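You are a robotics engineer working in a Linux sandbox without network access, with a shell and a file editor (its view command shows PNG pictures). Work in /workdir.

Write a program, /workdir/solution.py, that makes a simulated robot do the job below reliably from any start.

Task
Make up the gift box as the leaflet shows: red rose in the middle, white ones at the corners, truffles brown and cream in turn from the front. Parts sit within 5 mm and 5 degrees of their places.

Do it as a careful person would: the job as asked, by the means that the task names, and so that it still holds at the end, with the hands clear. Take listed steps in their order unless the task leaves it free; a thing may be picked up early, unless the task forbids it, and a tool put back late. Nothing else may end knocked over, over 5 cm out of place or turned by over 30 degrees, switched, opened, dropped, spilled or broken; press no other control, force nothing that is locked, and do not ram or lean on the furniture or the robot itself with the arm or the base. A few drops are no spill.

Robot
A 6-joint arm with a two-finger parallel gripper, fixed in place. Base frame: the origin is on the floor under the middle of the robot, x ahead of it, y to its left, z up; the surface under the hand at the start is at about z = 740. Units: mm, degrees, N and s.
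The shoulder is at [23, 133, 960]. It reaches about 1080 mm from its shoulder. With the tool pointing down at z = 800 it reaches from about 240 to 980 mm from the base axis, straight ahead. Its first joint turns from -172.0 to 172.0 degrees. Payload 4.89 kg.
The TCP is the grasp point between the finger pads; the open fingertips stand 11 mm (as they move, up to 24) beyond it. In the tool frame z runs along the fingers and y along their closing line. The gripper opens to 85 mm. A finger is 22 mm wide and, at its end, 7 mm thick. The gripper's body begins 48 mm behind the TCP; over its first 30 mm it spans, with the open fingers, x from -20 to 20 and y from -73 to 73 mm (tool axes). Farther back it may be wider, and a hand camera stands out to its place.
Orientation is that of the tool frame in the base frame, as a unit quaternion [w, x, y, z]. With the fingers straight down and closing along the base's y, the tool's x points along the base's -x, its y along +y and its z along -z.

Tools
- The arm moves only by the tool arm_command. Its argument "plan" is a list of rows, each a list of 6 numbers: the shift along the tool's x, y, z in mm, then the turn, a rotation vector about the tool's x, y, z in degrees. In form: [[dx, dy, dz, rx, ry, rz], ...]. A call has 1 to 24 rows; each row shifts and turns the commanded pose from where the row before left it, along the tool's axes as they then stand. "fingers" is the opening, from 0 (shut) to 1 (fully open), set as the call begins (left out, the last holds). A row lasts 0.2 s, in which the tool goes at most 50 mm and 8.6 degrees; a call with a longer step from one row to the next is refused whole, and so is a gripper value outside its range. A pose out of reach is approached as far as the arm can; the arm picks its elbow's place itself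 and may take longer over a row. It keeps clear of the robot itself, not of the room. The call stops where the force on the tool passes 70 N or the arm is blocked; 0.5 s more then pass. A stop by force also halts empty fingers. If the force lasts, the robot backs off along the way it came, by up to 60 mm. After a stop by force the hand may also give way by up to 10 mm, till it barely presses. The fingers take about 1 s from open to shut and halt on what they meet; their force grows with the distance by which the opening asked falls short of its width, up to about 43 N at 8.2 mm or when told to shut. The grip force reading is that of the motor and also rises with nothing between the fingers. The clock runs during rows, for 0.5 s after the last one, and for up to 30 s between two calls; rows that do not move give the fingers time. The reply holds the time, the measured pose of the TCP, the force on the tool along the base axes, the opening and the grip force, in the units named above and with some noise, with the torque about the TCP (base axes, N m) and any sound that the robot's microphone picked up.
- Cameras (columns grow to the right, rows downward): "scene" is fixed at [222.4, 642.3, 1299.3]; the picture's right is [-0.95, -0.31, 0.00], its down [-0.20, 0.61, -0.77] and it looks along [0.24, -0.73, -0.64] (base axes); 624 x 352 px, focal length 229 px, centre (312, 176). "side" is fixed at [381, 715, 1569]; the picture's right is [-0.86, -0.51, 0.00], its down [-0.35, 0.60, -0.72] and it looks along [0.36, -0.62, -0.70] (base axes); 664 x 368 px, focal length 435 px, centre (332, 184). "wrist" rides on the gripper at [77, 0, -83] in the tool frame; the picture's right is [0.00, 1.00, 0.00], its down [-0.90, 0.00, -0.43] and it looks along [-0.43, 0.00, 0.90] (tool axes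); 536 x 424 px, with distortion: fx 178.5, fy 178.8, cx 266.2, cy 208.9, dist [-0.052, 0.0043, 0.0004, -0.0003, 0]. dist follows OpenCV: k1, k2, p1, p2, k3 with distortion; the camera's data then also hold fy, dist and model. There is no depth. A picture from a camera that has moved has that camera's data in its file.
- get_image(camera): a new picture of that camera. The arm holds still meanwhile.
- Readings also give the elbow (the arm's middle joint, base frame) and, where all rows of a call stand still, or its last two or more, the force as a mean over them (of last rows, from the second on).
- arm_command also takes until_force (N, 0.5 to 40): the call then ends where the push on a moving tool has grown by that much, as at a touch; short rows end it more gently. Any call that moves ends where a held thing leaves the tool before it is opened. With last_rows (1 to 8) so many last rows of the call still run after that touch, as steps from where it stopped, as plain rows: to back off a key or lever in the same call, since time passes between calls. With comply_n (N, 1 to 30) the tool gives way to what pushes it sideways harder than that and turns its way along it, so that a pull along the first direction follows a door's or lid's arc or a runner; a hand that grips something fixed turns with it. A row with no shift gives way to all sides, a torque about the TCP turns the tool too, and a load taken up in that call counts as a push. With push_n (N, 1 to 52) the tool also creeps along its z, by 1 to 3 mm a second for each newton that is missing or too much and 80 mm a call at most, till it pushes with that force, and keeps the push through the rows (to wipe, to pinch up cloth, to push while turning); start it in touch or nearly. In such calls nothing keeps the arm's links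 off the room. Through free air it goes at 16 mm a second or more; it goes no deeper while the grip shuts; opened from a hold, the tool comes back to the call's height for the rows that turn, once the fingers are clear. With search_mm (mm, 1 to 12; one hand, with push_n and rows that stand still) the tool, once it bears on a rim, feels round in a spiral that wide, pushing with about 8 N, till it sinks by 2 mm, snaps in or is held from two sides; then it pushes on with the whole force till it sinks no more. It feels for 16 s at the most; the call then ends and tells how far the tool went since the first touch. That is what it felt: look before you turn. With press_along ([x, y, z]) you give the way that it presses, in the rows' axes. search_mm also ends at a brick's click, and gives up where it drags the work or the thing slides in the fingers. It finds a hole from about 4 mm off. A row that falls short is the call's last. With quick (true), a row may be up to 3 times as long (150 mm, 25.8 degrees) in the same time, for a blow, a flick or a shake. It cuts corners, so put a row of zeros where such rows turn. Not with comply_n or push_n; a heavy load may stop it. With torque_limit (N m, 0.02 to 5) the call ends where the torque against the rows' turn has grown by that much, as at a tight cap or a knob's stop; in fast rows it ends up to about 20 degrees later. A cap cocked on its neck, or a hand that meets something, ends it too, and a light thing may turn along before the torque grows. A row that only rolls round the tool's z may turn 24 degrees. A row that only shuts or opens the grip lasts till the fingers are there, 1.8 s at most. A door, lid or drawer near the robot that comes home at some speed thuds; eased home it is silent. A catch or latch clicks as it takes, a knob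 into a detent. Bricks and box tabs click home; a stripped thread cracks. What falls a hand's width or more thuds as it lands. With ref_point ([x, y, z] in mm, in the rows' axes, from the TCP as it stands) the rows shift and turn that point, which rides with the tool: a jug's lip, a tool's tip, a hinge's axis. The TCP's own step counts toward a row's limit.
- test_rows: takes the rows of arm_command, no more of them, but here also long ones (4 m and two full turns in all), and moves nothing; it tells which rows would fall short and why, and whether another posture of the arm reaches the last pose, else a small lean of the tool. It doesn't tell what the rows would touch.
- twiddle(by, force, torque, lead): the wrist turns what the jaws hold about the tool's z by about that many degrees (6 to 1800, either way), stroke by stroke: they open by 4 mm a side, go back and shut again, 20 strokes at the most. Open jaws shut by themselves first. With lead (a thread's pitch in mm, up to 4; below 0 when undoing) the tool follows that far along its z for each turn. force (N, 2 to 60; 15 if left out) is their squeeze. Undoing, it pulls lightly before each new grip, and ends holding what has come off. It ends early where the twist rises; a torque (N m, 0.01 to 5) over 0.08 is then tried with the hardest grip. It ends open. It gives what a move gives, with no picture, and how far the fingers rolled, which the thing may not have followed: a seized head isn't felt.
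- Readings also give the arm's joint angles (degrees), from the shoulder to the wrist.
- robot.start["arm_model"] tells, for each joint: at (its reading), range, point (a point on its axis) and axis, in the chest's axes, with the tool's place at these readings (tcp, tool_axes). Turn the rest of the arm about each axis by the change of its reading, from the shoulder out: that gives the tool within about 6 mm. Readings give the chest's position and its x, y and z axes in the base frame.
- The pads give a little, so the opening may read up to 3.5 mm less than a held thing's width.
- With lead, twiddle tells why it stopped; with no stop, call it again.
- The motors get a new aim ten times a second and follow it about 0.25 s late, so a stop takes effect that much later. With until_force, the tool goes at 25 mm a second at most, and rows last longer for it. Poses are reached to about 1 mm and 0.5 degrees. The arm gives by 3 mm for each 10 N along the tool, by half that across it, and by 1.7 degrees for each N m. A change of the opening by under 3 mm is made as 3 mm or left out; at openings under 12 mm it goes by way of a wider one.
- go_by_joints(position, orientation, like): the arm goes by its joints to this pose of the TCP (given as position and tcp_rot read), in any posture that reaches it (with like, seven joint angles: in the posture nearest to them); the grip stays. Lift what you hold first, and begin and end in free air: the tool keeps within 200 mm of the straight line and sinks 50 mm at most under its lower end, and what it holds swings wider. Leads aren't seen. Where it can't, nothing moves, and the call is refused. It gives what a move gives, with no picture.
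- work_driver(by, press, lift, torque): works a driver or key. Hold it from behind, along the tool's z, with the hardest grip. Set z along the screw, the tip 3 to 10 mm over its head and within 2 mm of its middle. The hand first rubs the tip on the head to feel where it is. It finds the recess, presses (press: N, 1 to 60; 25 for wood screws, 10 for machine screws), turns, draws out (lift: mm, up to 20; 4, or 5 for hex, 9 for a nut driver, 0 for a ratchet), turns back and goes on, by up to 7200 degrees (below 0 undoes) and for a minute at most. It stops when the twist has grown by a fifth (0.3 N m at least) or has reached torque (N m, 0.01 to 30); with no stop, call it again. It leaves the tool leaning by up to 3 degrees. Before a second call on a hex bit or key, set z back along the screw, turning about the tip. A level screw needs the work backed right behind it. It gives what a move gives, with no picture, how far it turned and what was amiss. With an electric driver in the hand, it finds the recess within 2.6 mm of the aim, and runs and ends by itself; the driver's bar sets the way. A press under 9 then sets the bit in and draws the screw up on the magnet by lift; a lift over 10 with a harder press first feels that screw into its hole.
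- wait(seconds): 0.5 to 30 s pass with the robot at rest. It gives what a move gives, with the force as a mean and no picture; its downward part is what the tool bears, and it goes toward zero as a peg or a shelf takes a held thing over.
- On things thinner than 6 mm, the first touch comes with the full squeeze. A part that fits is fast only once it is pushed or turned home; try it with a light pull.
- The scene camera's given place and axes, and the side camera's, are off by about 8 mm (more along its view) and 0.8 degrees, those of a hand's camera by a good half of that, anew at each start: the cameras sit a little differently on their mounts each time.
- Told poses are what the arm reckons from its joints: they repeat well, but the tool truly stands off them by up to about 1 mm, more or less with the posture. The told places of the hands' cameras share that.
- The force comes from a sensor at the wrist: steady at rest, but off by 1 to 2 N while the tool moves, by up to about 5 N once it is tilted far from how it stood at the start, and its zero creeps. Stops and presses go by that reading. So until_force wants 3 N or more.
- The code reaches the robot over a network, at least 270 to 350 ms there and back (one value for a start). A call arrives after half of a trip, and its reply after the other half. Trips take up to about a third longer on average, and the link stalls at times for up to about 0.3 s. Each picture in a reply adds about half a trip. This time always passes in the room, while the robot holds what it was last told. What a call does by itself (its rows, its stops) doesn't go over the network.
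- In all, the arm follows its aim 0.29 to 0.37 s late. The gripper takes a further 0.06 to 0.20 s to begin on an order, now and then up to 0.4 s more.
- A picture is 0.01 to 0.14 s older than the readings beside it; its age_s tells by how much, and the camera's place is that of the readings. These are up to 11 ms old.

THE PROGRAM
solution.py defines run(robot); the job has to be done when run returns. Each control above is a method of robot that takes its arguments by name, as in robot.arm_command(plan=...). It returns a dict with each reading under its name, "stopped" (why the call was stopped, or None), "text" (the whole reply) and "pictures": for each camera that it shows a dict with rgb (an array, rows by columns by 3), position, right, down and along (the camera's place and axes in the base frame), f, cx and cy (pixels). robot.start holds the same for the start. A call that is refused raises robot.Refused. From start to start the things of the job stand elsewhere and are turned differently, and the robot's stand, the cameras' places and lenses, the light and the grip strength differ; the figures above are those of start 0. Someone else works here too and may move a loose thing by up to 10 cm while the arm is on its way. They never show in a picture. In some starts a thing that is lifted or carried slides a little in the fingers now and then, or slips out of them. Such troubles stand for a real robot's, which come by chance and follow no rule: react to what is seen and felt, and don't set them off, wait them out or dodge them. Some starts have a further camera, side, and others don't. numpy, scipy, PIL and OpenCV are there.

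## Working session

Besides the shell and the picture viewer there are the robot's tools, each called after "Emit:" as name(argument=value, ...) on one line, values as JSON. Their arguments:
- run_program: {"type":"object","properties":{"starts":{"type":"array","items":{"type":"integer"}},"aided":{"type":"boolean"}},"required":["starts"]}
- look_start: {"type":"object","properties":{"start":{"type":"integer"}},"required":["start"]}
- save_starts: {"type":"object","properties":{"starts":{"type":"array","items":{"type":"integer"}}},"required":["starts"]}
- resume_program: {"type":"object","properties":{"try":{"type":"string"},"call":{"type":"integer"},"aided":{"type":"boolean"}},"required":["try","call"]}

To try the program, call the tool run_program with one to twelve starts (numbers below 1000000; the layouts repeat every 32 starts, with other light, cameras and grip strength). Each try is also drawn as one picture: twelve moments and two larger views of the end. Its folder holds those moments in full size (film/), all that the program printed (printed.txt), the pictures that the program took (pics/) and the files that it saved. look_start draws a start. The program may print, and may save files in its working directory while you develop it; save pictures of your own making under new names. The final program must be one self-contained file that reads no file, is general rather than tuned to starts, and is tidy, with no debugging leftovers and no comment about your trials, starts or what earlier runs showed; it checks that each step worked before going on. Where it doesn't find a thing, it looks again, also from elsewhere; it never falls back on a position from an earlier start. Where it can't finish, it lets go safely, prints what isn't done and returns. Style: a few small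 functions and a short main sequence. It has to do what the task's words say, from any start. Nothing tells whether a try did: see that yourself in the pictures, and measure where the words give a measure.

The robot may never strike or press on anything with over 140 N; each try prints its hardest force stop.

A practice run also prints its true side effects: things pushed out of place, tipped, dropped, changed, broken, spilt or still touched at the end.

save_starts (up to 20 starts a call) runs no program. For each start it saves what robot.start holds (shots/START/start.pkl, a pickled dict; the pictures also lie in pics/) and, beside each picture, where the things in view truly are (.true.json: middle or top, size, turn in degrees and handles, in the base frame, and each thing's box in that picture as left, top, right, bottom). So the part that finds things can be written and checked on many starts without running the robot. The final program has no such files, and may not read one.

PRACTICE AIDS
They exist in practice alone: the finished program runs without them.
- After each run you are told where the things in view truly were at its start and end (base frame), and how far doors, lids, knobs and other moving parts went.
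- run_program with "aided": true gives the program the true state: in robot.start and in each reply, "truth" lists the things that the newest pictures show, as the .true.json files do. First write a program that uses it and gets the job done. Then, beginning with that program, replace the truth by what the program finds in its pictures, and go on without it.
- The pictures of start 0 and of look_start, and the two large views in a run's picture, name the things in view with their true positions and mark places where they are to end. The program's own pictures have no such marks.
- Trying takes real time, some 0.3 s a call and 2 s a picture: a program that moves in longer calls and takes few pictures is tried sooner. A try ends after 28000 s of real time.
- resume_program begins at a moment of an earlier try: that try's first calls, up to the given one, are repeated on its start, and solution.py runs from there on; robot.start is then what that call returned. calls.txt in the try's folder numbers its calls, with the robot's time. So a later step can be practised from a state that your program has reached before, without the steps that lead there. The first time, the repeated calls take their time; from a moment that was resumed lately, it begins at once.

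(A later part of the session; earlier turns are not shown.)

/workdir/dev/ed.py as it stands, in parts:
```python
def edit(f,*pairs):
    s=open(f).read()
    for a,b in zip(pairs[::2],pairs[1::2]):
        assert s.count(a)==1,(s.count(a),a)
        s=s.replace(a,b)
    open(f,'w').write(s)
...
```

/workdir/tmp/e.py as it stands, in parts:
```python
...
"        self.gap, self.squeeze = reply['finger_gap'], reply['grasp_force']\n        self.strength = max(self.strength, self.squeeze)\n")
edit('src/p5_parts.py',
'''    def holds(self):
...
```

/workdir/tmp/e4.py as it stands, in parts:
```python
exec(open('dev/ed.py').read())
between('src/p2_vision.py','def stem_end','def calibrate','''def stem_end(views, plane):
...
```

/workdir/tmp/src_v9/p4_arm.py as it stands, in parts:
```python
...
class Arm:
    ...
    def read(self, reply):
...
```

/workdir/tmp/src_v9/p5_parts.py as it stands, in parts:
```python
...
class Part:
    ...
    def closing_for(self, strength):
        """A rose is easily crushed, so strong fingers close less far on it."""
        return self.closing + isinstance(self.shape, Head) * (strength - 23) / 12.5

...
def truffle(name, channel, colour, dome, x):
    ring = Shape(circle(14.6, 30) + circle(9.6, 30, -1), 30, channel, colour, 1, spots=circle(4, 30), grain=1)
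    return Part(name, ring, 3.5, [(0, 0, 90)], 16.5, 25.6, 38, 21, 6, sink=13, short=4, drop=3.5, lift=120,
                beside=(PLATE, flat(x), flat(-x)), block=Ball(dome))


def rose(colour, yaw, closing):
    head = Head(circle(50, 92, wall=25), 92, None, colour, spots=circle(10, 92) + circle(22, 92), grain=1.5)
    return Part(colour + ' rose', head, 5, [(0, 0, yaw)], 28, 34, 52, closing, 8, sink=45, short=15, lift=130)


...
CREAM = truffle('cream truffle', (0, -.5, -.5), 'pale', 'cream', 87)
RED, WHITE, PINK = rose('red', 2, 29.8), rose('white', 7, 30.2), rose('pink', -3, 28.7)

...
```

Emit:
resume_program(try="070_start324", call=321)

```text
start 324: the program ran to its end; ended at 1918 s after 729 calls; force stops 0; side effects: none; picture: runs/075_start324/film.png
truly, at the start (base frame, mm): wooden gift box middle [831.0, 42.0, 770.0], turned -94.0 degrees; plywood divider middle [663.0, -9.0, 771.0], turned -18.0 degrees; plastic liner middle [701.0, -211.0, 758.0], turned -79.0 degrees; foam bar middle [875.0, -210.0, 762.0], turned 101.0 degrees; foam bar middle [821.0, -440.0, 762.0], turned -3.0 degrees; foam bar middle [974.0, -345.0, 762.0], turned -1.0 degrees; short rose middle [801.0, 386.0, 795.0], turned -92.0 degrees; short rose middle [877.0, 386.0, 795.0], turned -52.0 degrees; short rose middle [720.0, 239.0, 795.0], turned -12.0 degrees; short rose middle [794.0, 237.0, 795.0], turned 28.0 degrees; short rose middle [873.0, 232.0, 795.0], turned 68.0 degrees; short rose middle [722.0, 389.0, 795.0], turned 108.0 degrees; short rose middle [872.0, 309.0, 795.0], turned 148.0 degrees; short rose middle [721.0, 313.0, 795.0], turned -172.0 degrees; short rose middle [797.0, 310.0, 795.0], turned -132.0 degrees; truffle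 insert middle [702.0, -355.0, 765.0], turned -90.0 degrees
truly, at the end (base frame, mm): wooden gift box middle [831.0, 42.0, 770.0], turned -94.0 degrees; plywood divider middle [828.0, -14.0, 773.0], turned -93.0 degrees; plastic liner middle [835.0, 81.0, 766.0], turned -94.0 degrees; foam bar middle [779.0, 84.0, 774.0], turned 86.0 degrees; foam bar middle [890.0, 77.0, 774.0], turned 87.0 degrees; foam bar middle [834.0, 80.0, 774.0], turned 86.0 degrees; short rose middle [802.0, 387.0, 795.0], turned -91.0 degrees; short rose middle [873.0, 388.0, 795.0], turned -48.0 degrees; short rose middle [720.0, 240.0, 795.0], turned -13.0 degrees; short rose middle [791.0, 236.0, 795.0], turned 36.0 degrees; short rose middle [873.0, 231.0, 795.0], turned 65.0 degrees; short rose middle [723.0, 387.0, 795.0], turned 117.0 degrees; short rose middle [871.0, 308.0, 795.0], turned 146.0 degrees; short rose middle [724.0, 313.0, 795.0], turned -166.0 degrees; short rose middle [798.0, 309.0, 795.0], turned -128.0 degrees; truffle insert middle [826.0, -53.0, 773.0], turned -93.0 degrees
[729] The gift box is made up.;
```

```bash
cd /workdir && grep -E "EXP|Error" $(ls -d runs/[0-9]* | tail -1)/log.txt | cut -c1-260
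```

```text
[82 853s] EXP red rose [875. 231.] d -1.8 c 28.0 24 [10.2 10.6 10.9 11.3 11.6]
[161 990s] EXP white rose [724. 243.] d 0 c 30.2 24 [7.3 7.6 8.  8.3 8.8]
[240 1113s] EXP white rose [801. 308.] d -1.8 c 28.4 24 [10.3 10.7 11.1 11.7 12. ]
[320 1254s] EXP white rose [806. 386.] d -3.5 c 26.7 24 [12.9 13.2 13.4 13.7 14.1]
[400 1380s] EXP white rose [870. 307.] d -1.8 c 28.4 24 [10.4 10.8 11.1 11.4 11.8]
[482 1510s] EXP pink rose [724. 312.] d 0 c 28.7 24 [5.7 6.7 7.2 8.4 8.7]
[563 1640s] EXP pink rose [721. 387.] d -1.8 c 26.9 24 [ 8.2  8.6  9.2  9.9 10.8]
[645 1777s] EXP pink rose [791. 239.] d -3.5 c 25.2 24 [10.4 10.9 11.9 12.9 13.1]
[727 1915s] EXP pink rose [874. 389.] d -1.8 c 26.9 24 [ 8.8 10.  10.9 11.6 13.2]
```

```bash
cd /workdir && python3 - <<'E'
exec(open('dev/ed.py').read())
edit('src/p5_parts.py', "rose('red', 2, 29.8), rose('white', 7, 30.2), rose('pink', -3, 28.7)", "rose('red', 2, 28.2), rose('white', 7, 28.6), rose('pink', -3, 27.1)",
 "(strength - 23) / 12.5", "(strength - 23) / 10", "sink=13, short=4,", "sink=13, short=7,")
E
cp -r src tmp/src_v10; ./build.sh
```

```text
1550 solution.py
```

Emit:
run_program(starts=[325,326,327,328,329,330,331,332,333,334,335,336])

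```text
start 325: the program ran to its end; ended at 1052 s after 506 calls; force stops 0; side effects: none; picture: runs/076_start325/film.png
truly, at the start (base frame, mm): wooden gift box middle [778.0, -74.0, 770.0], turned -98.0 degrees; plywood divider middle [591.0, -156.0, 771.0], turned 0.0 degrees; plastic liner middle [633.0, -374.0, 758.0], turned -87.0 degrees; foam bar middle [869.0, -294.0, 762.0], turned -13.0 degrees; foam bar middle [874.0, -419.0, 762.0], turned 1.0 degrees; foam bar middle [769.0, -618.0, 762.0], turned -91.0 degrees; short rose middle [787.0, 285.0, 795.0], turned -79.0 degrees; short rose middle [861.0, 301.0, 795.0], turned -39.0 degrees; short rose middle [742.0, 123.0, 795.0], turned 1.0 degrees; short rose middle [814.0, 137.0, 795.0], turned 41.0 degrees; short rose middle [892.0, 150.0, 795.0], turned 81.0 degrees; short rose middle [710.0, 269.0, 795.0], turned 121.0 degrees; short rose middle [874.0, 225.0, 795.0], turned 161.0 degrees; short rose middle [726.0, 195.0, 795.0], turned -159.0 degrees; short rose middle [801.0, 209.0, 795.0], turned -119.0 degrees; truffle insert middle [628.0, -538.0, 765.0], turned 82.0 degrees
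truly, at the end (base frame, mm): wooden gift box middle [778.0, -75.0, 770.0], turned -98.0 degrees; plywood divider middle [770.0, -130.0, 773.0], turned 82.0 degrees; plastic liner middle [783.0, -36.0, 766.0], turned -98.0 degrees; foam bar middle [728.0, -28.0, 774.0], turned -98.0 degrees; foam bar middle [838.0, -45.0, 774.0], turned 81.0 degrees; foam bar middle [783.0, -37.0, 774.0], turned -98.0 degrees; short rose middle [737.0, 27.0, 801.0], turned -40.0 degrees; short rose middle [726.0, -26.0, 801.0], turned -51.0 degrees; short rose middle [848.0, 11.0, 801.0], turned -38.0 degrees; short rose middle [773.0, -93.0, 801.0], turned -49.0 degrees; short rose middle [785.0, -37.0, 801.0], turned 130.0 degrees; short rose middle [790.0, 17.0, 801.0], turned 131.0 degrees; short rose middle [719.0, -84.0, 801.0], turned 141.0 degrees; short rose middle [839.0, -47.0, 801.0], turned 128.0 degrees; short rose middle [831.0, -101.0, 801.0], turned 141.0 degrees; truffle insert middle [765.0, -169.0, 773.0], turned -98.0 degrees
[506] The gift box is made up.;

start 326: the program ran to its end; ended at 1125 s after 533 calls; force stops 0; side effects: none; picture: runs/076_start326/film.png
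truly, at the start (base frame, mm): wooden gift box middle [708.0, -51.0, 770.0], turned -88.0 degrees; plywood divider middle [539.0, -98.0, 771.0], turned -6.0 degrees; plastic liner middle [584.0, -305.0, 758.0], turned -85.0 degrees; foam bar middle [810.0, -242.0, 762.0], turned -2.0 degrees; foam bar middle [821.0, -352.0, 762.0], turned -13.0 degrees; foam bar middle [782.0, -547.0, 762.0], turned -157.0 degrees; short rose middle [714.0, 297.0, 795.0], turned -96.0 degrees; short rose middle [789.0, 291.0, 795.0], turned -57.0 degrees; short rose middle [621.0, 157.0, 795.0], turned -17.0 degrees; short rose middle [695.0, 149.0, 795.0], turned 23.0 degrees; short rose middle [773.0, 137.0, 795.0], turned 63.0 degrees; short rose middle [635.0, 307.0, 795.0], turned 103.0 degrees; short rose middle [778.0, 214.0, 795.0], turned 143.0 degrees; short rose middle [628.0, 230.0, 795.0], turned -177.0 degrees; short rose middle [704.0, 222.0, 795.0], turned -136.0 degrees; truffle insert middle [600.0, -568.0, 765.0], turned -153.0 degrees
truly, at the end (base frame, mm): wooden gift box middle [684.0, -32.0, 770.0], turned -88.0 degrees; plywood divider middle [685.0, -88.0, 773.0], turned -88.0 degrees; plastic liner middle [681.0, 8.0, 766.0], turned -88.0 degrees; foam bar middle [625.0, 6.0, 774.0], turned -88.0 degrees; foam bar middle [737.0, 10.0, 774.0], turned 92.0 degrees; foam bar middle [679.0, 7.0, 774.0], turned -88.0 degrees; short rose middle [738.0, -47.0, 801.0], turned 153.0 degrees; short rose middle [623.0, 6.0, 801.0], turned -39.0 degrees; short rose middle [628.0, -50.0, 801.0], turned -27.0 degrees; short rose middle [679.0, -48.0, 801.0], turned -40.0 degrees; short rose middle [679.0, 8.0, 801.0], turned 137.0 degrees; short rose middle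 [677.0, 62.0, 801.0], turned 142.0 degrees; short rose middle [623.0, 61.0, 801.0], turned 151.0 degrees; short rose middle [737.0, 9.0, 801.0], turned 141.0 degrees; short rose middle [734.0, 65.0, 801.0], turned 151.0 degrees; truffle insert middle [686.0, -128.0, 773.0], turned -88.0 degrees
[533] The gift box is made up.;

start 327: the program ran to its end; ended at 1187 s after 542 calls; force stops 0; side effects: none; picture: runs/076_start327/film.png
truly, at the start (base frame, mm): wooden gift box middle [774.0, 66.0, 770.0], turned -102.0 degrees; plywood divider middle [592.0, 114.0, 771.0], turned -9.0 degrees; plastic liner middle [649.0, -248.0, 758.0], turned -81.0 degrees; foam bar middle [890.0, -169.0, 762.0], turned 4.0 degrees; foam bar middle [944.0, -324.0, 762.0], turned 124.0 degrees; foam bar middle [827.0, -412.0, 762.0], turned 92.0 degrees; short rose middle [784.0, 432.0, 795.0], turned -78.0 degrees; short rose middle [858.0, 449.0, 795.0], turned -38.0 degrees; short rose middle [740.0, 270.0, 795.0], turned 2.0 degrees; short rose middle [812.0, 285.0, 795.0], turned 42.0 degrees; short rose middle [890.0, 298.0, 795.0], turned 82.0 degrees; short rose middle [707.0, 417.0, 795.0], turned 122.0 degrees; short rose middle [871.0, 373.0, 795.0], turned 162.0 degrees; short rose middle [724.0, 342.0, 795.0], turned -158.0 degrees; short rose middle [798.0, 357.0, 795.0], turned -118.0 degrees; truffle insert middle [635.0, -431.0, 765.0], turned 113.0 degrees
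truly, at the end (base frame, mm): wooden gift box middle [774.0, 66.0, 770.0], turned -102.0 degrees; plywood divider middle [763.0, 10.0, 773.0], turned -102.0 degrees; plastic liner middle [782.0, 104.0, 766.0], turned -102.0 degrees; foam bar middle [726.0, 115.0, 774.0], turned -102.0 degrees; foam bar middle [780.0, 105.0, 774.0], turned 78.0 degrees; foam bar middle [837.0, 93.0, 774.0], turned 79.0 degrees; short rose middle [737.0, 171.0, 801.0], turned -42.0 degrees; short rose middle [724.0, 115.0, 801.0], turned -47.0 degrees; short rose middle [848.0, 149.0, 801.0], turned -39.0 degrees; short rose middle [769.0, 51.0, 801.0], turned -53.0 degrees; short rose middle [782.0, 106.0, 801.0], turned 133.0 degrees; short rose middle [793.0, 158.0, 801.0], turned 129.0 degrees; short rose middle [714.0, 59.0, 801.0], turned 138.0 degrees; short rose middle [839.0, 92.0, 801.0], turned 128.0 degrees; short rose middle [825.0, 38.0, 801.0], turned 137.0 degrees; truffle insert middle [754.0, -27.0, 773.0], turned -102.0 degrees
[55] liner: the liner is no longer there; [542] The gift box is made up.;

start 328: the program ran to its end; ended at 1143 s after 514 calls; force stops 0; side effects: none; picture: runs/076_start328/film.png
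truly, at the start (base frame, mm): wooden gift box middle [609.0, -519.0, 770.0], turned -128.0 degrees; plywood divider middle [496.0, -396.0, 771.0], turned -69.0 degrees; plastic liner middle [296.0, -624.0, 758.0], turned -116.0 degrees; foam bar middle [494.0, -719.0, 762.0], turned -43.0 degrees; foam bar middle [411.0, -809.0, 762.0], turned -20.0 degrees; foam bar middle [388.0, -950.0, 762.0], turned 139.0 degrees; short rose middle [855.0, -261.0, 795.0], turned -137.0 degrees; short rose middle [908.0, -315.0, 795.0], turned -97.0 degrees; short rose middle [694.0, -309.0, 795.0], turned -57.0 degrees; short rose middle [745.0, -362.0, 795.0], turned -17.0 degrees; short rose middle [797.0, -422.0, 795.0], turned 23.0 degrees; short rose middle [801.0, -204.0, 795.0], turned 63.0 degrees; short rose middle [850.0, -366.0, 795.0], turned 103.0 degrees; short rose middle [746.0, -258.0, 795.0], turned 143.0 degrees; short rose middle [799.0, -313.0, 795.0], turned -177.0 degrees; truffle insert middle [169.0, -874.0, 765.0], turned -151.0 degrees
truly, at the end (base frame, mm): wooden gift box middle [609.0, -519.0, 770.0], turned -128.0 degrees; plywood divider middle [574.0, -563.0, 773.0], turned -127.0 degrees; plastic liner middle [633.0, -488.0, 766.0], turned -127.0 degrees; foam bar middle [589.0, -455.0, 774.0], turned 53.0 degrees; foam bar middle [677.0, -523.0, 774.0], turned 52.0 degrees; foam bar middle [632.0, -489.0, 774.0], turned -128.0 degrees; short rose middle [624.0, -411.0, 801.0], turned -70.0 degrees; short rose middle [589.0, -456.0, 801.0], turned -81.0 degrees; short rose middle [713.0, -479.0, 801.0], turned -68.0 degrees; short rose middle [597.0, -531.0, 801.0], turned -80.0 degrees; short rose middle [631.0, -489.0, 801.0],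 turned 99.0 degrees; short rose middle [666.0, -446.0, 801.0], turned 106.0 degrees; short rose middle [554.0, -500.0, 801.0], turned 110.0 degrees; short rose middle [677.0, -525.0, 801.0], turned 102.0 degrees; short rose middle [642.0, -568.0, 801.0], turned 115.0 degrees; truffle insert middle [551.0, -595.0, 773.0], turned -127.0 degrees
[162] insert: the part slipped out of the fingers; [514] The gift box is made up.;

start 329: the program ran to its end; ended at 1216 s after 578 calls; force stops 0; side effects: none; picture: runs/076_start329/film.png
truly, at the start (base frame, mm): wooden gift box middle [749.0, -88.0, 770.0], turned -91.0 degrees; plywood divider middle [604.0, -75.0, 771.0], turned 14.0 degrees; plastic liner middle [670.0, -354.0, 758.0], turned -92.0 degrees; foam bar middle [856.0, -289.0, 762.0], turned 3.0 degrees; foam bar middle [960.0, -422.0, 762.0], turned 23.0 degrees; foam bar middle [870.0, -586.0, 762.0], turned 107.0 degrees; short rose middle [758.0, 277.0, 795.0], turned -75.0 degrees; short rose middle [831.0, 299.0, 795.0], turned -35.0 degrees; short rose middle [725.0, 112.0, 795.0], turned 5.0 degrees; short rose middle [796.0, 132.0, 795.0], turned 45.0 degrees; short rose middle [873.0, 150.0, 795.0], turned 85.0 degrees; short rose middle [682.0, 256.0, 795.0], turned 125.0 degrees; short rose middle [849.0, 224.0, 795.0], turned 165.0 degrees; short rose middle [704.0, 183.0, 795.0], turned -155.0 degrees; short rose middle [777.0, 203.0, 795.0], turned -115.0 degrees; truffle insert middle [693.0, -583.0, 765.0], turned 79.0 degrees
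truly, at the end (base frame, mm): wooden gift box middle [749.0, -88.0, 770.0], turned -91.0 degrees; plywood divider middle [747.0, -144.0, 773.0], turned 89.0 degrees; plastic liner middle [751.0, -49.0, 766.0], turned -91.0 degrees; foam bar middle [806.0, -49.0, 774.0], turned 89.0 degrees; foam bar middle [750.0, -49.0, 774.0], turned -91.0 degrees; foam bar middle [695.0, -47.0, 774.0], turned 88.0 degrees; short rose middle [698.0, 9.0, 801.0], turned -32.0 degrees; short rose middle [694.0, -46.0, 801.0], turned -43.0 degrees; short rose middle [807.0, 8.0, 801.0], turned -27.0 degrees; short rose middle [748.0, -104.0, 801.0], turned -44.0 degrees; short rose middle [752.0, -48.0, 801.0], turned 141.0 degrees; short rose middle [752.0, 6.0, 801.0], turned 137.0 degrees; short rose middle [695.0, -104.0, 801.0], turned 147.0 degrees; short rose middle [808.0, -51.0, 801.0], turned 138.0 degrees; short rose middle [805.0, -106.0, 801.0], turned 149.0 degrees; truffle insert middle [747.0, -183.0, 773.0], turned -91.0 degrees
[75] foam bar: the foam bar is no longer there; [167] foam bar: the grip missed the foam bar; [578] The gift box is made up.;

start 330: the program ran to its end; ended at 1132 s after 536 calls; force stops 0; side effects: none; picture: runs/076_start330/film.png
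truly, at the start (base frame, mm): wooden gift box middle [791.0, 48.0, 770.0], turned -88.0 degrees; plywood divider middle [622.0, 90.0, 771.0], turned 27.0 degrees; plastic liner middle [641.0, -218.0, 758.0], turned -90.0 degrees; foam bar middle [931.0, -136.0, 762.0], turned 3.0 degrees; foam bar middle [840.0, -235.0, 762.0], turned 8.0 degrees; foam bar middle [947.0, -413.0, 762.0], turned 40.0 degrees; short rose middle [755.0, 409.0, 795.0], turned -75.0 degrees; short rose middle [828.0, 431.0, 795.0], turned -35.0 degrees; short rose middle [722.0, 244.0, 795.0], turned 5.0 degrees; short rose middle [793.0, 264.0, 795.0], turned 45.0 degrees; short rose middle [869.0, 282.0, 795.0], turned 85.0 degrees; short rose middle [679.0, 388.0, 795.0], turned 125.0 degrees; short rose middle [846.0, 356.0, 795.0], turned 165.0 degrees; short rose middle [701.0, 315.0, 795.0], turned -155.0 degrees; short rose middle [774.0, 335.0, 795.0], turned -115.0 degrees; truffle insert middle [700.0, -457.0, 765.0], turned -12.0 degrees
truly, at the end (base frame, mm): wooden gift box middle [791.0, 47.0, 770.0], turned -88.0 degrees; plywood divider middle [792.0, -9.0, 773.0], turned 92.0 degrees; plastic liner middle [790.0, 86.0, 766.0], turned -88.0 degrees; foam bar middle [847.0, 89.0, 774.0], turned -88.0 degrees; foam bar middle [734.0, 83.0, 774.0], turned 92.0 degrees; foam bar middle [790.0, 86.0, 774.0], turned 92.0 degrees; short rose middle [732.0, 140.0, 801.0], turned -28.0 degrees; short rose middle [732.0, 83.0, 801.0], turned -40.0 degrees; short rose middle [845.0, 145.0, 801.0], turned -25.0 degrees; short rose middle [791.0, 32.0, 801.0], turned -39.0 degrees; short rose middle [792.0, 87.0, 801.0], turned 143.0 degrees; short rose middle [790.0,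 141.0, 801.0], turned 141.0 degrees; short rose middle [736.0, 26.0, 801.0], turned 151.0 degrees; short rose middle [847.0, 87.0, 801.0], turned 141.0 degrees; short rose middle [849.0, 32.0, 801.0], turned 150.0 degrees; truffle insert middle [795.0, -49.0, 773.0], turned -88.0 degrees
[536] The gift box is made up.;

start 331: the program ran to its end; ended at 1092 s after 510 calls; force stops 0; side effects: none; picture: runs/076_start331/film.png
truly, at the start (base frame, mm): wooden gift box middle [761.0, -66.0, 770.0], turned -90.0 degrees; plywood divider middle [623.0, -160.0, 771.0], turned 0.0 degrees; plastic liner middle [653.0, -369.0, 758.0], turned 9.0 degrees; foam bar middle [845.0, -271.0, 762.0], turned -1.0 degrees; foam bar middle [848.0, -367.0, 762.0], turned -2.0 degrees; foam bar middle [894.0, -516.0, 762.0], turned 66.0 degrees; short rose middle [753.0, 348.0, 795.0], turned -73.0 degrees; short rose middle [825.0, 372.0, 795.0], turned -33.0 degrees; short rose middle [724.0, 183.0, 795.0], turned 7.0 degrees; short rose middle [795.0, 205.0, 795.0], turned 47.0 degrees; short rose middle [871.0, 225.0, 795.0], turned 87.0 degrees; short rose middle [678.0, 325.0, 795.0], turned 127.0 degrees; short rose middle [845.0, 298.0, 795.0], turned 167.0 degrees; short rose middle [702.0, 253.0, 795.0], turned -153.0 degrees; short rose middle [774.0, 275.0, 795.0], turned -113.0 degrees; truffle insert middle [636.0, -560.0, 765.0], turned 106.0 degrees
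truly, at the end (base frame, mm): wooden gift box middle [761.0, -66.0, 770.0], turned -90.0 degrees; plywood divider middle [760.0, -123.0, 773.0], turned 90.0 degrees; plastic liner middle [761.0, -26.0, 766.0], turned 90.0 degrees; foam bar middle [704.0, -25.0, 774.0], turned -90.0 degrees; foam bar middle [816.0, -27.0, 774.0], turned 90.0 degrees; foam bar middle [760.0, -27.0, 774.0], turned 90.0 degrees; short rose middle [704.0, 32.0, 801.0], turned -29.0 degrees; short rose middle [702.0, -24.0, 801.0], turned -41.0 degrees; short rose middle [817.0, 29.0, 801.0], turned -27.0 degrees; short rose middle [758.0, -83.0, 801.0], turned -41.0 degrees; short rose middle [761.0, -26.0, 801.0], turned 140.0 degrees; short rose middle [760.0, 27.0, 801.0], turned 139.0 degrees; short rose middle [703.0, -82.0, 801.0], turned 147.0 degrees; short rose middle [816.0, -28.0, 801.0], turned 137.0 degrees; short rose middle [816.0, -84.0, 801.0], turned 149.0 degrees; truffle insert middle [761.0, -162.0, 773.0], turned -90.0 degrees
[510] The gift box is made up.;

start 332: the program ran to its end; ended at 1049 s after 485 calls; force stops 0; side effects: none; picture: runs/076_start332/film.png
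truly, at the start (base frame, mm): wooden gift box middle [720.0, -11.0, 770.0], turned -93.0 degrees; plywood divider middle [542.0, 91.0, 771.0], turned -2.0 degrees; plastic liner middle [578.0, -288.0, 758.0], turned -93.0 degrees; foam bar middle [809.0, -218.0, 762.0], turned -3.0 degrees; foam bar middle [794.0, -303.0, 762.0], turned -8.0 degrees; foam bar middle [780.0, -467.0, 762.0], turned -97.0 degrees; short rose middle [734.0, 352.0, 795.0], turned -92.0 degrees; short rose middle [810.0, 351.0, 795.0], turned -52.0 degrees; short rose middle [653.0, 205.0, 795.0], turned -12.0 degrees; short rose middle [727.0, 203.0, 795.0], turned 28.0 degrees; short rose middle [805.0, 197.0, 795.0], turned 68.0 degrees; short rose middle [656.0, 356.0, 795.0], turned 108.0 degrees; short rose middle [805.0, 274.0, 795.0], turned 148.0 degrees; short rose middle [654.0, 279.0, 795.0], turned -172.0 degrees; short rose middle [730.0, 276.0, 795.0], turned -132.0 degrees; truffle insert middle [623.0, -474.0, 765.0], turned 55.0 degrees
truly, at the end (base frame, mm): wooden gift box middle [720.0, -11.0, 770.0], turned -93.0 degrees; plywood divider middle [718.0, -67.0, 773.0], turned -93.0 degrees; plastic liner middle [722.0, 28.0, 766.0], turned -93.0 degrees; foam bar middle [666.0, 29.0, 774.0], turned -93.0 degrees; foam bar middle [777.0, 23.0, 774.0], turned 87.0 degrees; foam bar middle [720.0, 27.0, 774.0], turned -94.0 degrees; short rose middle [670.0, 86.0, 801.0], turned -34.0 degrees; short rose middle [665.0, 31.0, 801.0], turned -44.0 degrees; short rose middle [781.0, 81.0, 801.0], turned -29.0 degrees; short rose middle [715.0, -29.0, 801.0], turned -44.0 degrees; short rose middle [722.0, 27.0, 801.0], turned 134.0 degrees; short rose middle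 [726.0, 81.0, 801.0], turned 135.0 degrees; short rose middle [662.0, -27.0, 801.0], turned 147.0 degrees; short rose middle [778.0, 22.0, 801.0], turned 134.0 degrees; short rose middle [774.0, -33.0, 801.0], turned 144.0 degrees; truffle insert middle [715.0, -107.0, 773.0], turned -93.0 degrees
[485] The gift box is made up.;

start 333: the program ran to its end; ended at 1109 s after 551 calls; force stops 0; side effects: none; picture: runs/076_start333/film.png
truly, at the start (base frame, mm): wooden gift box middle [736.0, -64.0, 770.0], turned -87.0 degrees; plywood divider middle [593.0, -74.0, 771.0], turned 6.0 degrees; plastic liner middle [589.0, -316.0, 758.0], turned -96.0 degrees; foam bar middle [789.0, -251.0, 762.0], turned -2.0 degrees; foam bar middle [794.0, -377.0, 762.0], turned -9.0 degrees; foam bar middle [899.0, -519.0, 762.0], turned -28.0 degrees; short rose middle [712.0, 328.0, 795.0], turned -82.0 degrees; short rose middle [787.0, 340.0, 795.0], turned -42.0 degrees; short rose middle [658.0, 169.0, 795.0], turned -2.0 degrees; short rose middle [731.0, 180.0, 795.0], turned 38.0 degrees; short rose middle [809.0, 187.0, 795.0], turned 78.0 degrees; short rose middle [634.0, 318.0, 795.0], turned 118.0 degrees; short rose middle [795.0, 263.0, 795.0], turned 158.0 degrees; short rose middle [646.0, 242.0, 795.0], turned -162.0 degrees; short rose middle [722.0, 252.0, 795.0], turned -122.0 degrees; truffle insert middle [669.0, -558.0, 765.0], turned 20.0 degrees
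truly, at the end (base frame, mm): wooden gift box middle [736.0, -64.0, 770.0], turned -87.0 degrees; plywood divider middle [739.0, -121.0, 773.0], turned 93.0 degrees; plastic liner middle [734.0, -25.0, 766.0], turned -87.0 degrees; foam bar middle [677.0, -29.0, 774.0], turned 93.0 degrees; foam bar middle [789.0, -23.0, 774.0], turned 93.0 degrees; foam bar middle [733.0, -26.0, 774.0], turned -86.0 degrees; short rose middle [675.0, 28.0, 801.0], turned -31.0 degrees; short rose middle [675.0, -28.0, 801.0], turned -38.0 degrees; short rose middle [787.0, 34.0, 801.0], turned -22.0 degrees; short rose middle [736.0, -83.0, 801.0], turned -37.0 degrees; short rose middle [736.0, -26.0, 801.0], turned 143.0 degrees; short rose middle [731.0, 28.0, 801.0], turned 148.0 degrees; short rose middle [680.0, -86.0, 801.0], turned 151.0 degrees; short rose middle [791.0, -25.0, 801.0], turned 142.0 degrees; short rose middle [792.0, -80.0, 801.0], turned 153.0 degrees; truffle insert middle [743.0, -159.0, 773.0], turned -87.0 degrees
[551] The gift box is made up.;

start 334: the program ran to its end; ended at 1241 s after 595 calls; force stops 0; side effects: none; picture: runs/076_start334/film.png
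truly, at the start (base frame, mm): wooden gift box middle [784.0, -59.0, 770.0], turned -96.0 degrees; plywood divider middle [625.0, -57.0, 771.0], turned 15.0 degrees; plastic liner middle [637.0, -304.0, 758.0], turned -90.0 degrees; foam bar middle [852.0, -276.0, 762.0], turned -6.0 degrees; foam bar middle [856.0, -373.0, 762.0], turned 168.0 degrees; foam bar middle [895.0, -514.0, 762.0], turned 42.0 degrees; short rose middle [759.0, 329.0, 795.0], turned -63.0 degrees; short rose middle [826.0, 365.0, 795.0], turned -23.0 degrees; short rose middle [760.0, 161.0, 795.0], turned 17.0 degrees; short rose middle [826.0, 195.0, 795.0], turned 57.0 degrees; short rose middle [897.0, 228.0, 795.0], turned 97.0 degrees; short rose middle [689.0, 293.0, 795.0], turned 137.0 degrees; short rose middle [859.0, 295.0, 795.0], turned 177.0 degrees; short rose middle [725.0, 226.0, 795.0], turned -143.0 degrees; short rose middle [793.0, 261.0, 795.0], turned -103.0 degrees; truffle insert middle [638.0, -522.0, 765.0], turned -178.0 degrees
truly, at the end (base frame, mm): wooden gift box middle [784.0, -60.0, 770.0], turned -96.0 degrees; plywood divider middle [777.0, -116.0, 773.0], turned 84.0 degrees; plastic liner middle [786.0, -21.0, 766.0], turned -96.0 degrees; foam bar middle [730.0, -15.0, 774.0], turned -96.0 degrees; foam bar middle [842.0, -26.0, 774.0], turned -96.0 degrees; foam bar middle [788.0, -21.0, 774.0], turned 84.0 degrees; short rose middle [836.0, -81.0, 801.0], turned -38.0 degrees; short rose middle [730.0, -16.0, 801.0], turned -41.0 degrees; short rose middle [848.0, 30.0, 801.0], turned -34.0 degrees; short rose middle [781.0, -78.0, 801.0], turned -45.0 degrees; short rose middle [790.0, -21.0, 801.0], turned 138.0 degrees; short rose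 middle [844.0, -28.0, 801.0], turned 132.0 degrees; short rose middle [724.0, -72.0, 801.0], turned 143.0 degrees; short rose middle [795.0, 35.0, 801.0], turned 134.0 degrees; short rose middle [737.0, 41.0, 801.0], turned -36.0 degrees; truffle insert middle [775.0, -156.0, 773.0], turned -96.0 degrees
[595] The gift box is made up.;

start 335: the program ran to its end; ended at 1171 s after 541 calls; force stops 0; side effects: none; picture: runs/076_start335/film.png
truly, at the start (base frame, mm): wooden gift box middle [851.0, -13.0, 770.0], turned -87.0 degrees; plywood divider middle [677.0, 12.0, 771.0], turned 13.0 degrees; plastic liner middle [691.0, -285.0, 758.0], turned -98.0 degrees; foam bar middle [903.0, -200.0, 762.0], turned -2.0 degrees; foam bar middle [904.0, -284.0, 762.0], turned -4.0 degrees; foam bar middle [941.0, -503.0, 762.0], turned 91.0 degrees; short rose middle [834.0, 383.0, 795.0], turned -102.0 degrees; short rose middle [909.0, 369.0, 795.0], turned -62.0 degrees; short rose middle [729.0, 251.0, 795.0], turned -22.0 degrees; short rose middle [802.0, 236.0, 795.0], turned 18.0 degrees; short rose middle [878.0, 218.0, 795.0], turned 58.0 degrees; short rose middle [757.0, 399.0, 795.0], turned 98.0 degrees; short rose middle [890.0, 294.0, 795.0], turned 138.0 degrees; short rose middle [743.0, 323.0, 795.0], turned 178.0 degrees; short rose middle [817.0, 308.0, 795.0], turned -142.0 degrees; truffle insert middle [739.0, -495.0, 765.0], turned -154.0 degrees
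truly, at the end (base frame, mm): wooden gift box middle [851.0, -13.0, 770.0], turned -87.0 degrees; plywood divider middle [853.0, -69.0, 773.0], turned 93.0 degrees; plastic liner middle [849.0, 26.0, 766.0], turned -87.0 degrees; foam bar middle [793.0, 22.0, 774.0], turned 93.0 degrees; foam bar middle [904.0, 28.0, 774.0], turned 94.0 degrees; foam bar middle [847.0, 25.0, 774.0], turned 93.0 degrees; short rose middle [789.0, 78.0, 801.0], turned 152.0 degrees; short rose middle [791.0, 23.0, 801.0], turned -41.0 degrees; short rose middle [901.0, 85.0, 801.0], turned -24.0 degrees; short rose middle [843.0, 81.0, 801.0], turned -37.0 degrees; short rose middle [845.0, 25.0, 801.0], turned -38.0 degrees; short rose middle [851.0, -33.0, 801.0], turned 146.0 degrees; short rose middle [795.0, -35.0, 801.0], turned 150.0 degrees; short rose middle [905.0, 27.0, 801.0], turned 144.0 degrees; short rose middle [907.0, -28.0, 801.0], turned 152.0 degrees; truffle insert middle [856.0, -109.0, 773.0], turned -87.0 degrees
[170] insert: the part slipped out of the fingers; [541] The gift box is made up.;

start 336: the program ran to its end; ended at 1155 s after 554 calls; force stops 0; side effects: none; picture: runs/076_start336/film.png
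truly, at the start (base frame, mm): wooden gift box middle [707.0, -40.0, 770.0], turned -92.0 degrees; plywood divider middle [541.0, -46.0, 771.0], turned -6.0 degrees; plastic liner middle [580.0, -346.0, 758.0], turned -91.0 degrees; foam bar middle [809.0, -260.0, 762.0], turned -12.0 degrees; foam bar middle [935.0, -369.0, 762.0], turned -166.0 degrees; foam bar middle [846.0, -549.0, 762.0], turned -177.0 degrees; short rose middle [748.0, 346.0, 795.0], turned -82.0 degrees; short rose middle [823.0, 358.0, 795.0], turned -42.0 degrees; short rose middle [693.0, 187.0, 795.0], turned -2.0 degrees; short rose middle [767.0, 198.0, 795.0], turned 38.0 degrees; short rose middle [845.0, 205.0, 795.0], turned 78.0 degrees; short rose middle [670.0, 336.0, 795.0], turned 118.0 degrees; short rose middle [831.0, 281.0, 795.0], turned 158.0 degrees; short rose middle [682.0, 260.0, 795.0], turned -162.0 degrees; short rose middle [758.0, 270.0, 795.0], turned -122.0 degrees; truffle insert middle [649.0, -574.0, 765.0], turned -25.0 degrees
truly, at the end (base frame, mm): wooden gift box middle [707.0, -40.0, 770.0], turned -92.0 degrees; plywood divider middle [705.0, -97.0, 773.0], turned -92.0 degrees; plastic liner middle [708.0, -1.0, 766.0], turned -92.0 degrees; foam bar middle [654.0, 3.0, 774.0], turned -93.0 degrees; foam bar middle [764.0, -3.0, 774.0], turned -93.0 degrees; foam bar middle [708.0, -2.0, 774.0], turned -93.0 degrees; short rose middle [658.0, 59.0, 801.0], turned -32.0 degrees; short rose middle [652.0, 4.0, 801.0], turned -44.0 degrees; short rose middle [767.0, 54.0, 801.0], turned -28.0 degrees; short rose middle [705.0, -56.0, 801.0], turned -43.0 degrees; short rose middle [710.0, -2.0, 801.0], turned 137.0 degrees; short rose middle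 [713.0, 53.0, 801.0], turned 138.0 degrees; short rose middle [651.0, -54.0, 801.0], turned 144.0 degrees; short rose middle [765.0, -5.0, 801.0], turned 135.0 degrees; short rose middle [763.0, -60.0, 801.0], turned 144.0 degrees; truffle insert middle [703.0, -134.0, 773.0], turned -92.0 degrees
[554] The gift box is made up.;
```

```bash
cd /workdir && cat build.sh && awk 'length>120 {print FILENAME": "FNR}' src/*.py; wc -l src/*.py; ls runs | tail -5; diff -r src tmp/src_v10 && echo same
```

```text
#!/bin/bash
# build.sh final | build.sh [python statements]   (RES(run, call) resumes from a saved state)
cd /workdir; cat src/p[0-9]_*.py > solution.py
if [ "$1" != final ]; then cat dev/debug.py >> solution.py
python3 - "$@" <<'P'
import sys,glob,pickle,re
for a in sys.argv[1:]:
    m=re.match(r'RES\((\S+),(\d+)\)',a)
    if m:
        S=pickle.load(open(glob.glob(f'runs/{m[1]}*')[0]+'/states.pkl','rb')); a='_RESUME = %r'%S[int(m[2])]
    open('solution.py','a').write(a+'\n')
P
fi
python3 -c "import solution" && wc -l solution.py; rm -rf __pycache__ log.txt
   78 src/p1_geometry.py
  308 src/p2_vision.py
  157 src/p3_fallen.py
  204 src/p4_arm.py
  115 src/p5_parts.py
  216 src/p6_bench.py
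  350 src/p7_job.py
 1428 total
076_start332
076_start333
076_start334
076_start335
076_start336
same
```

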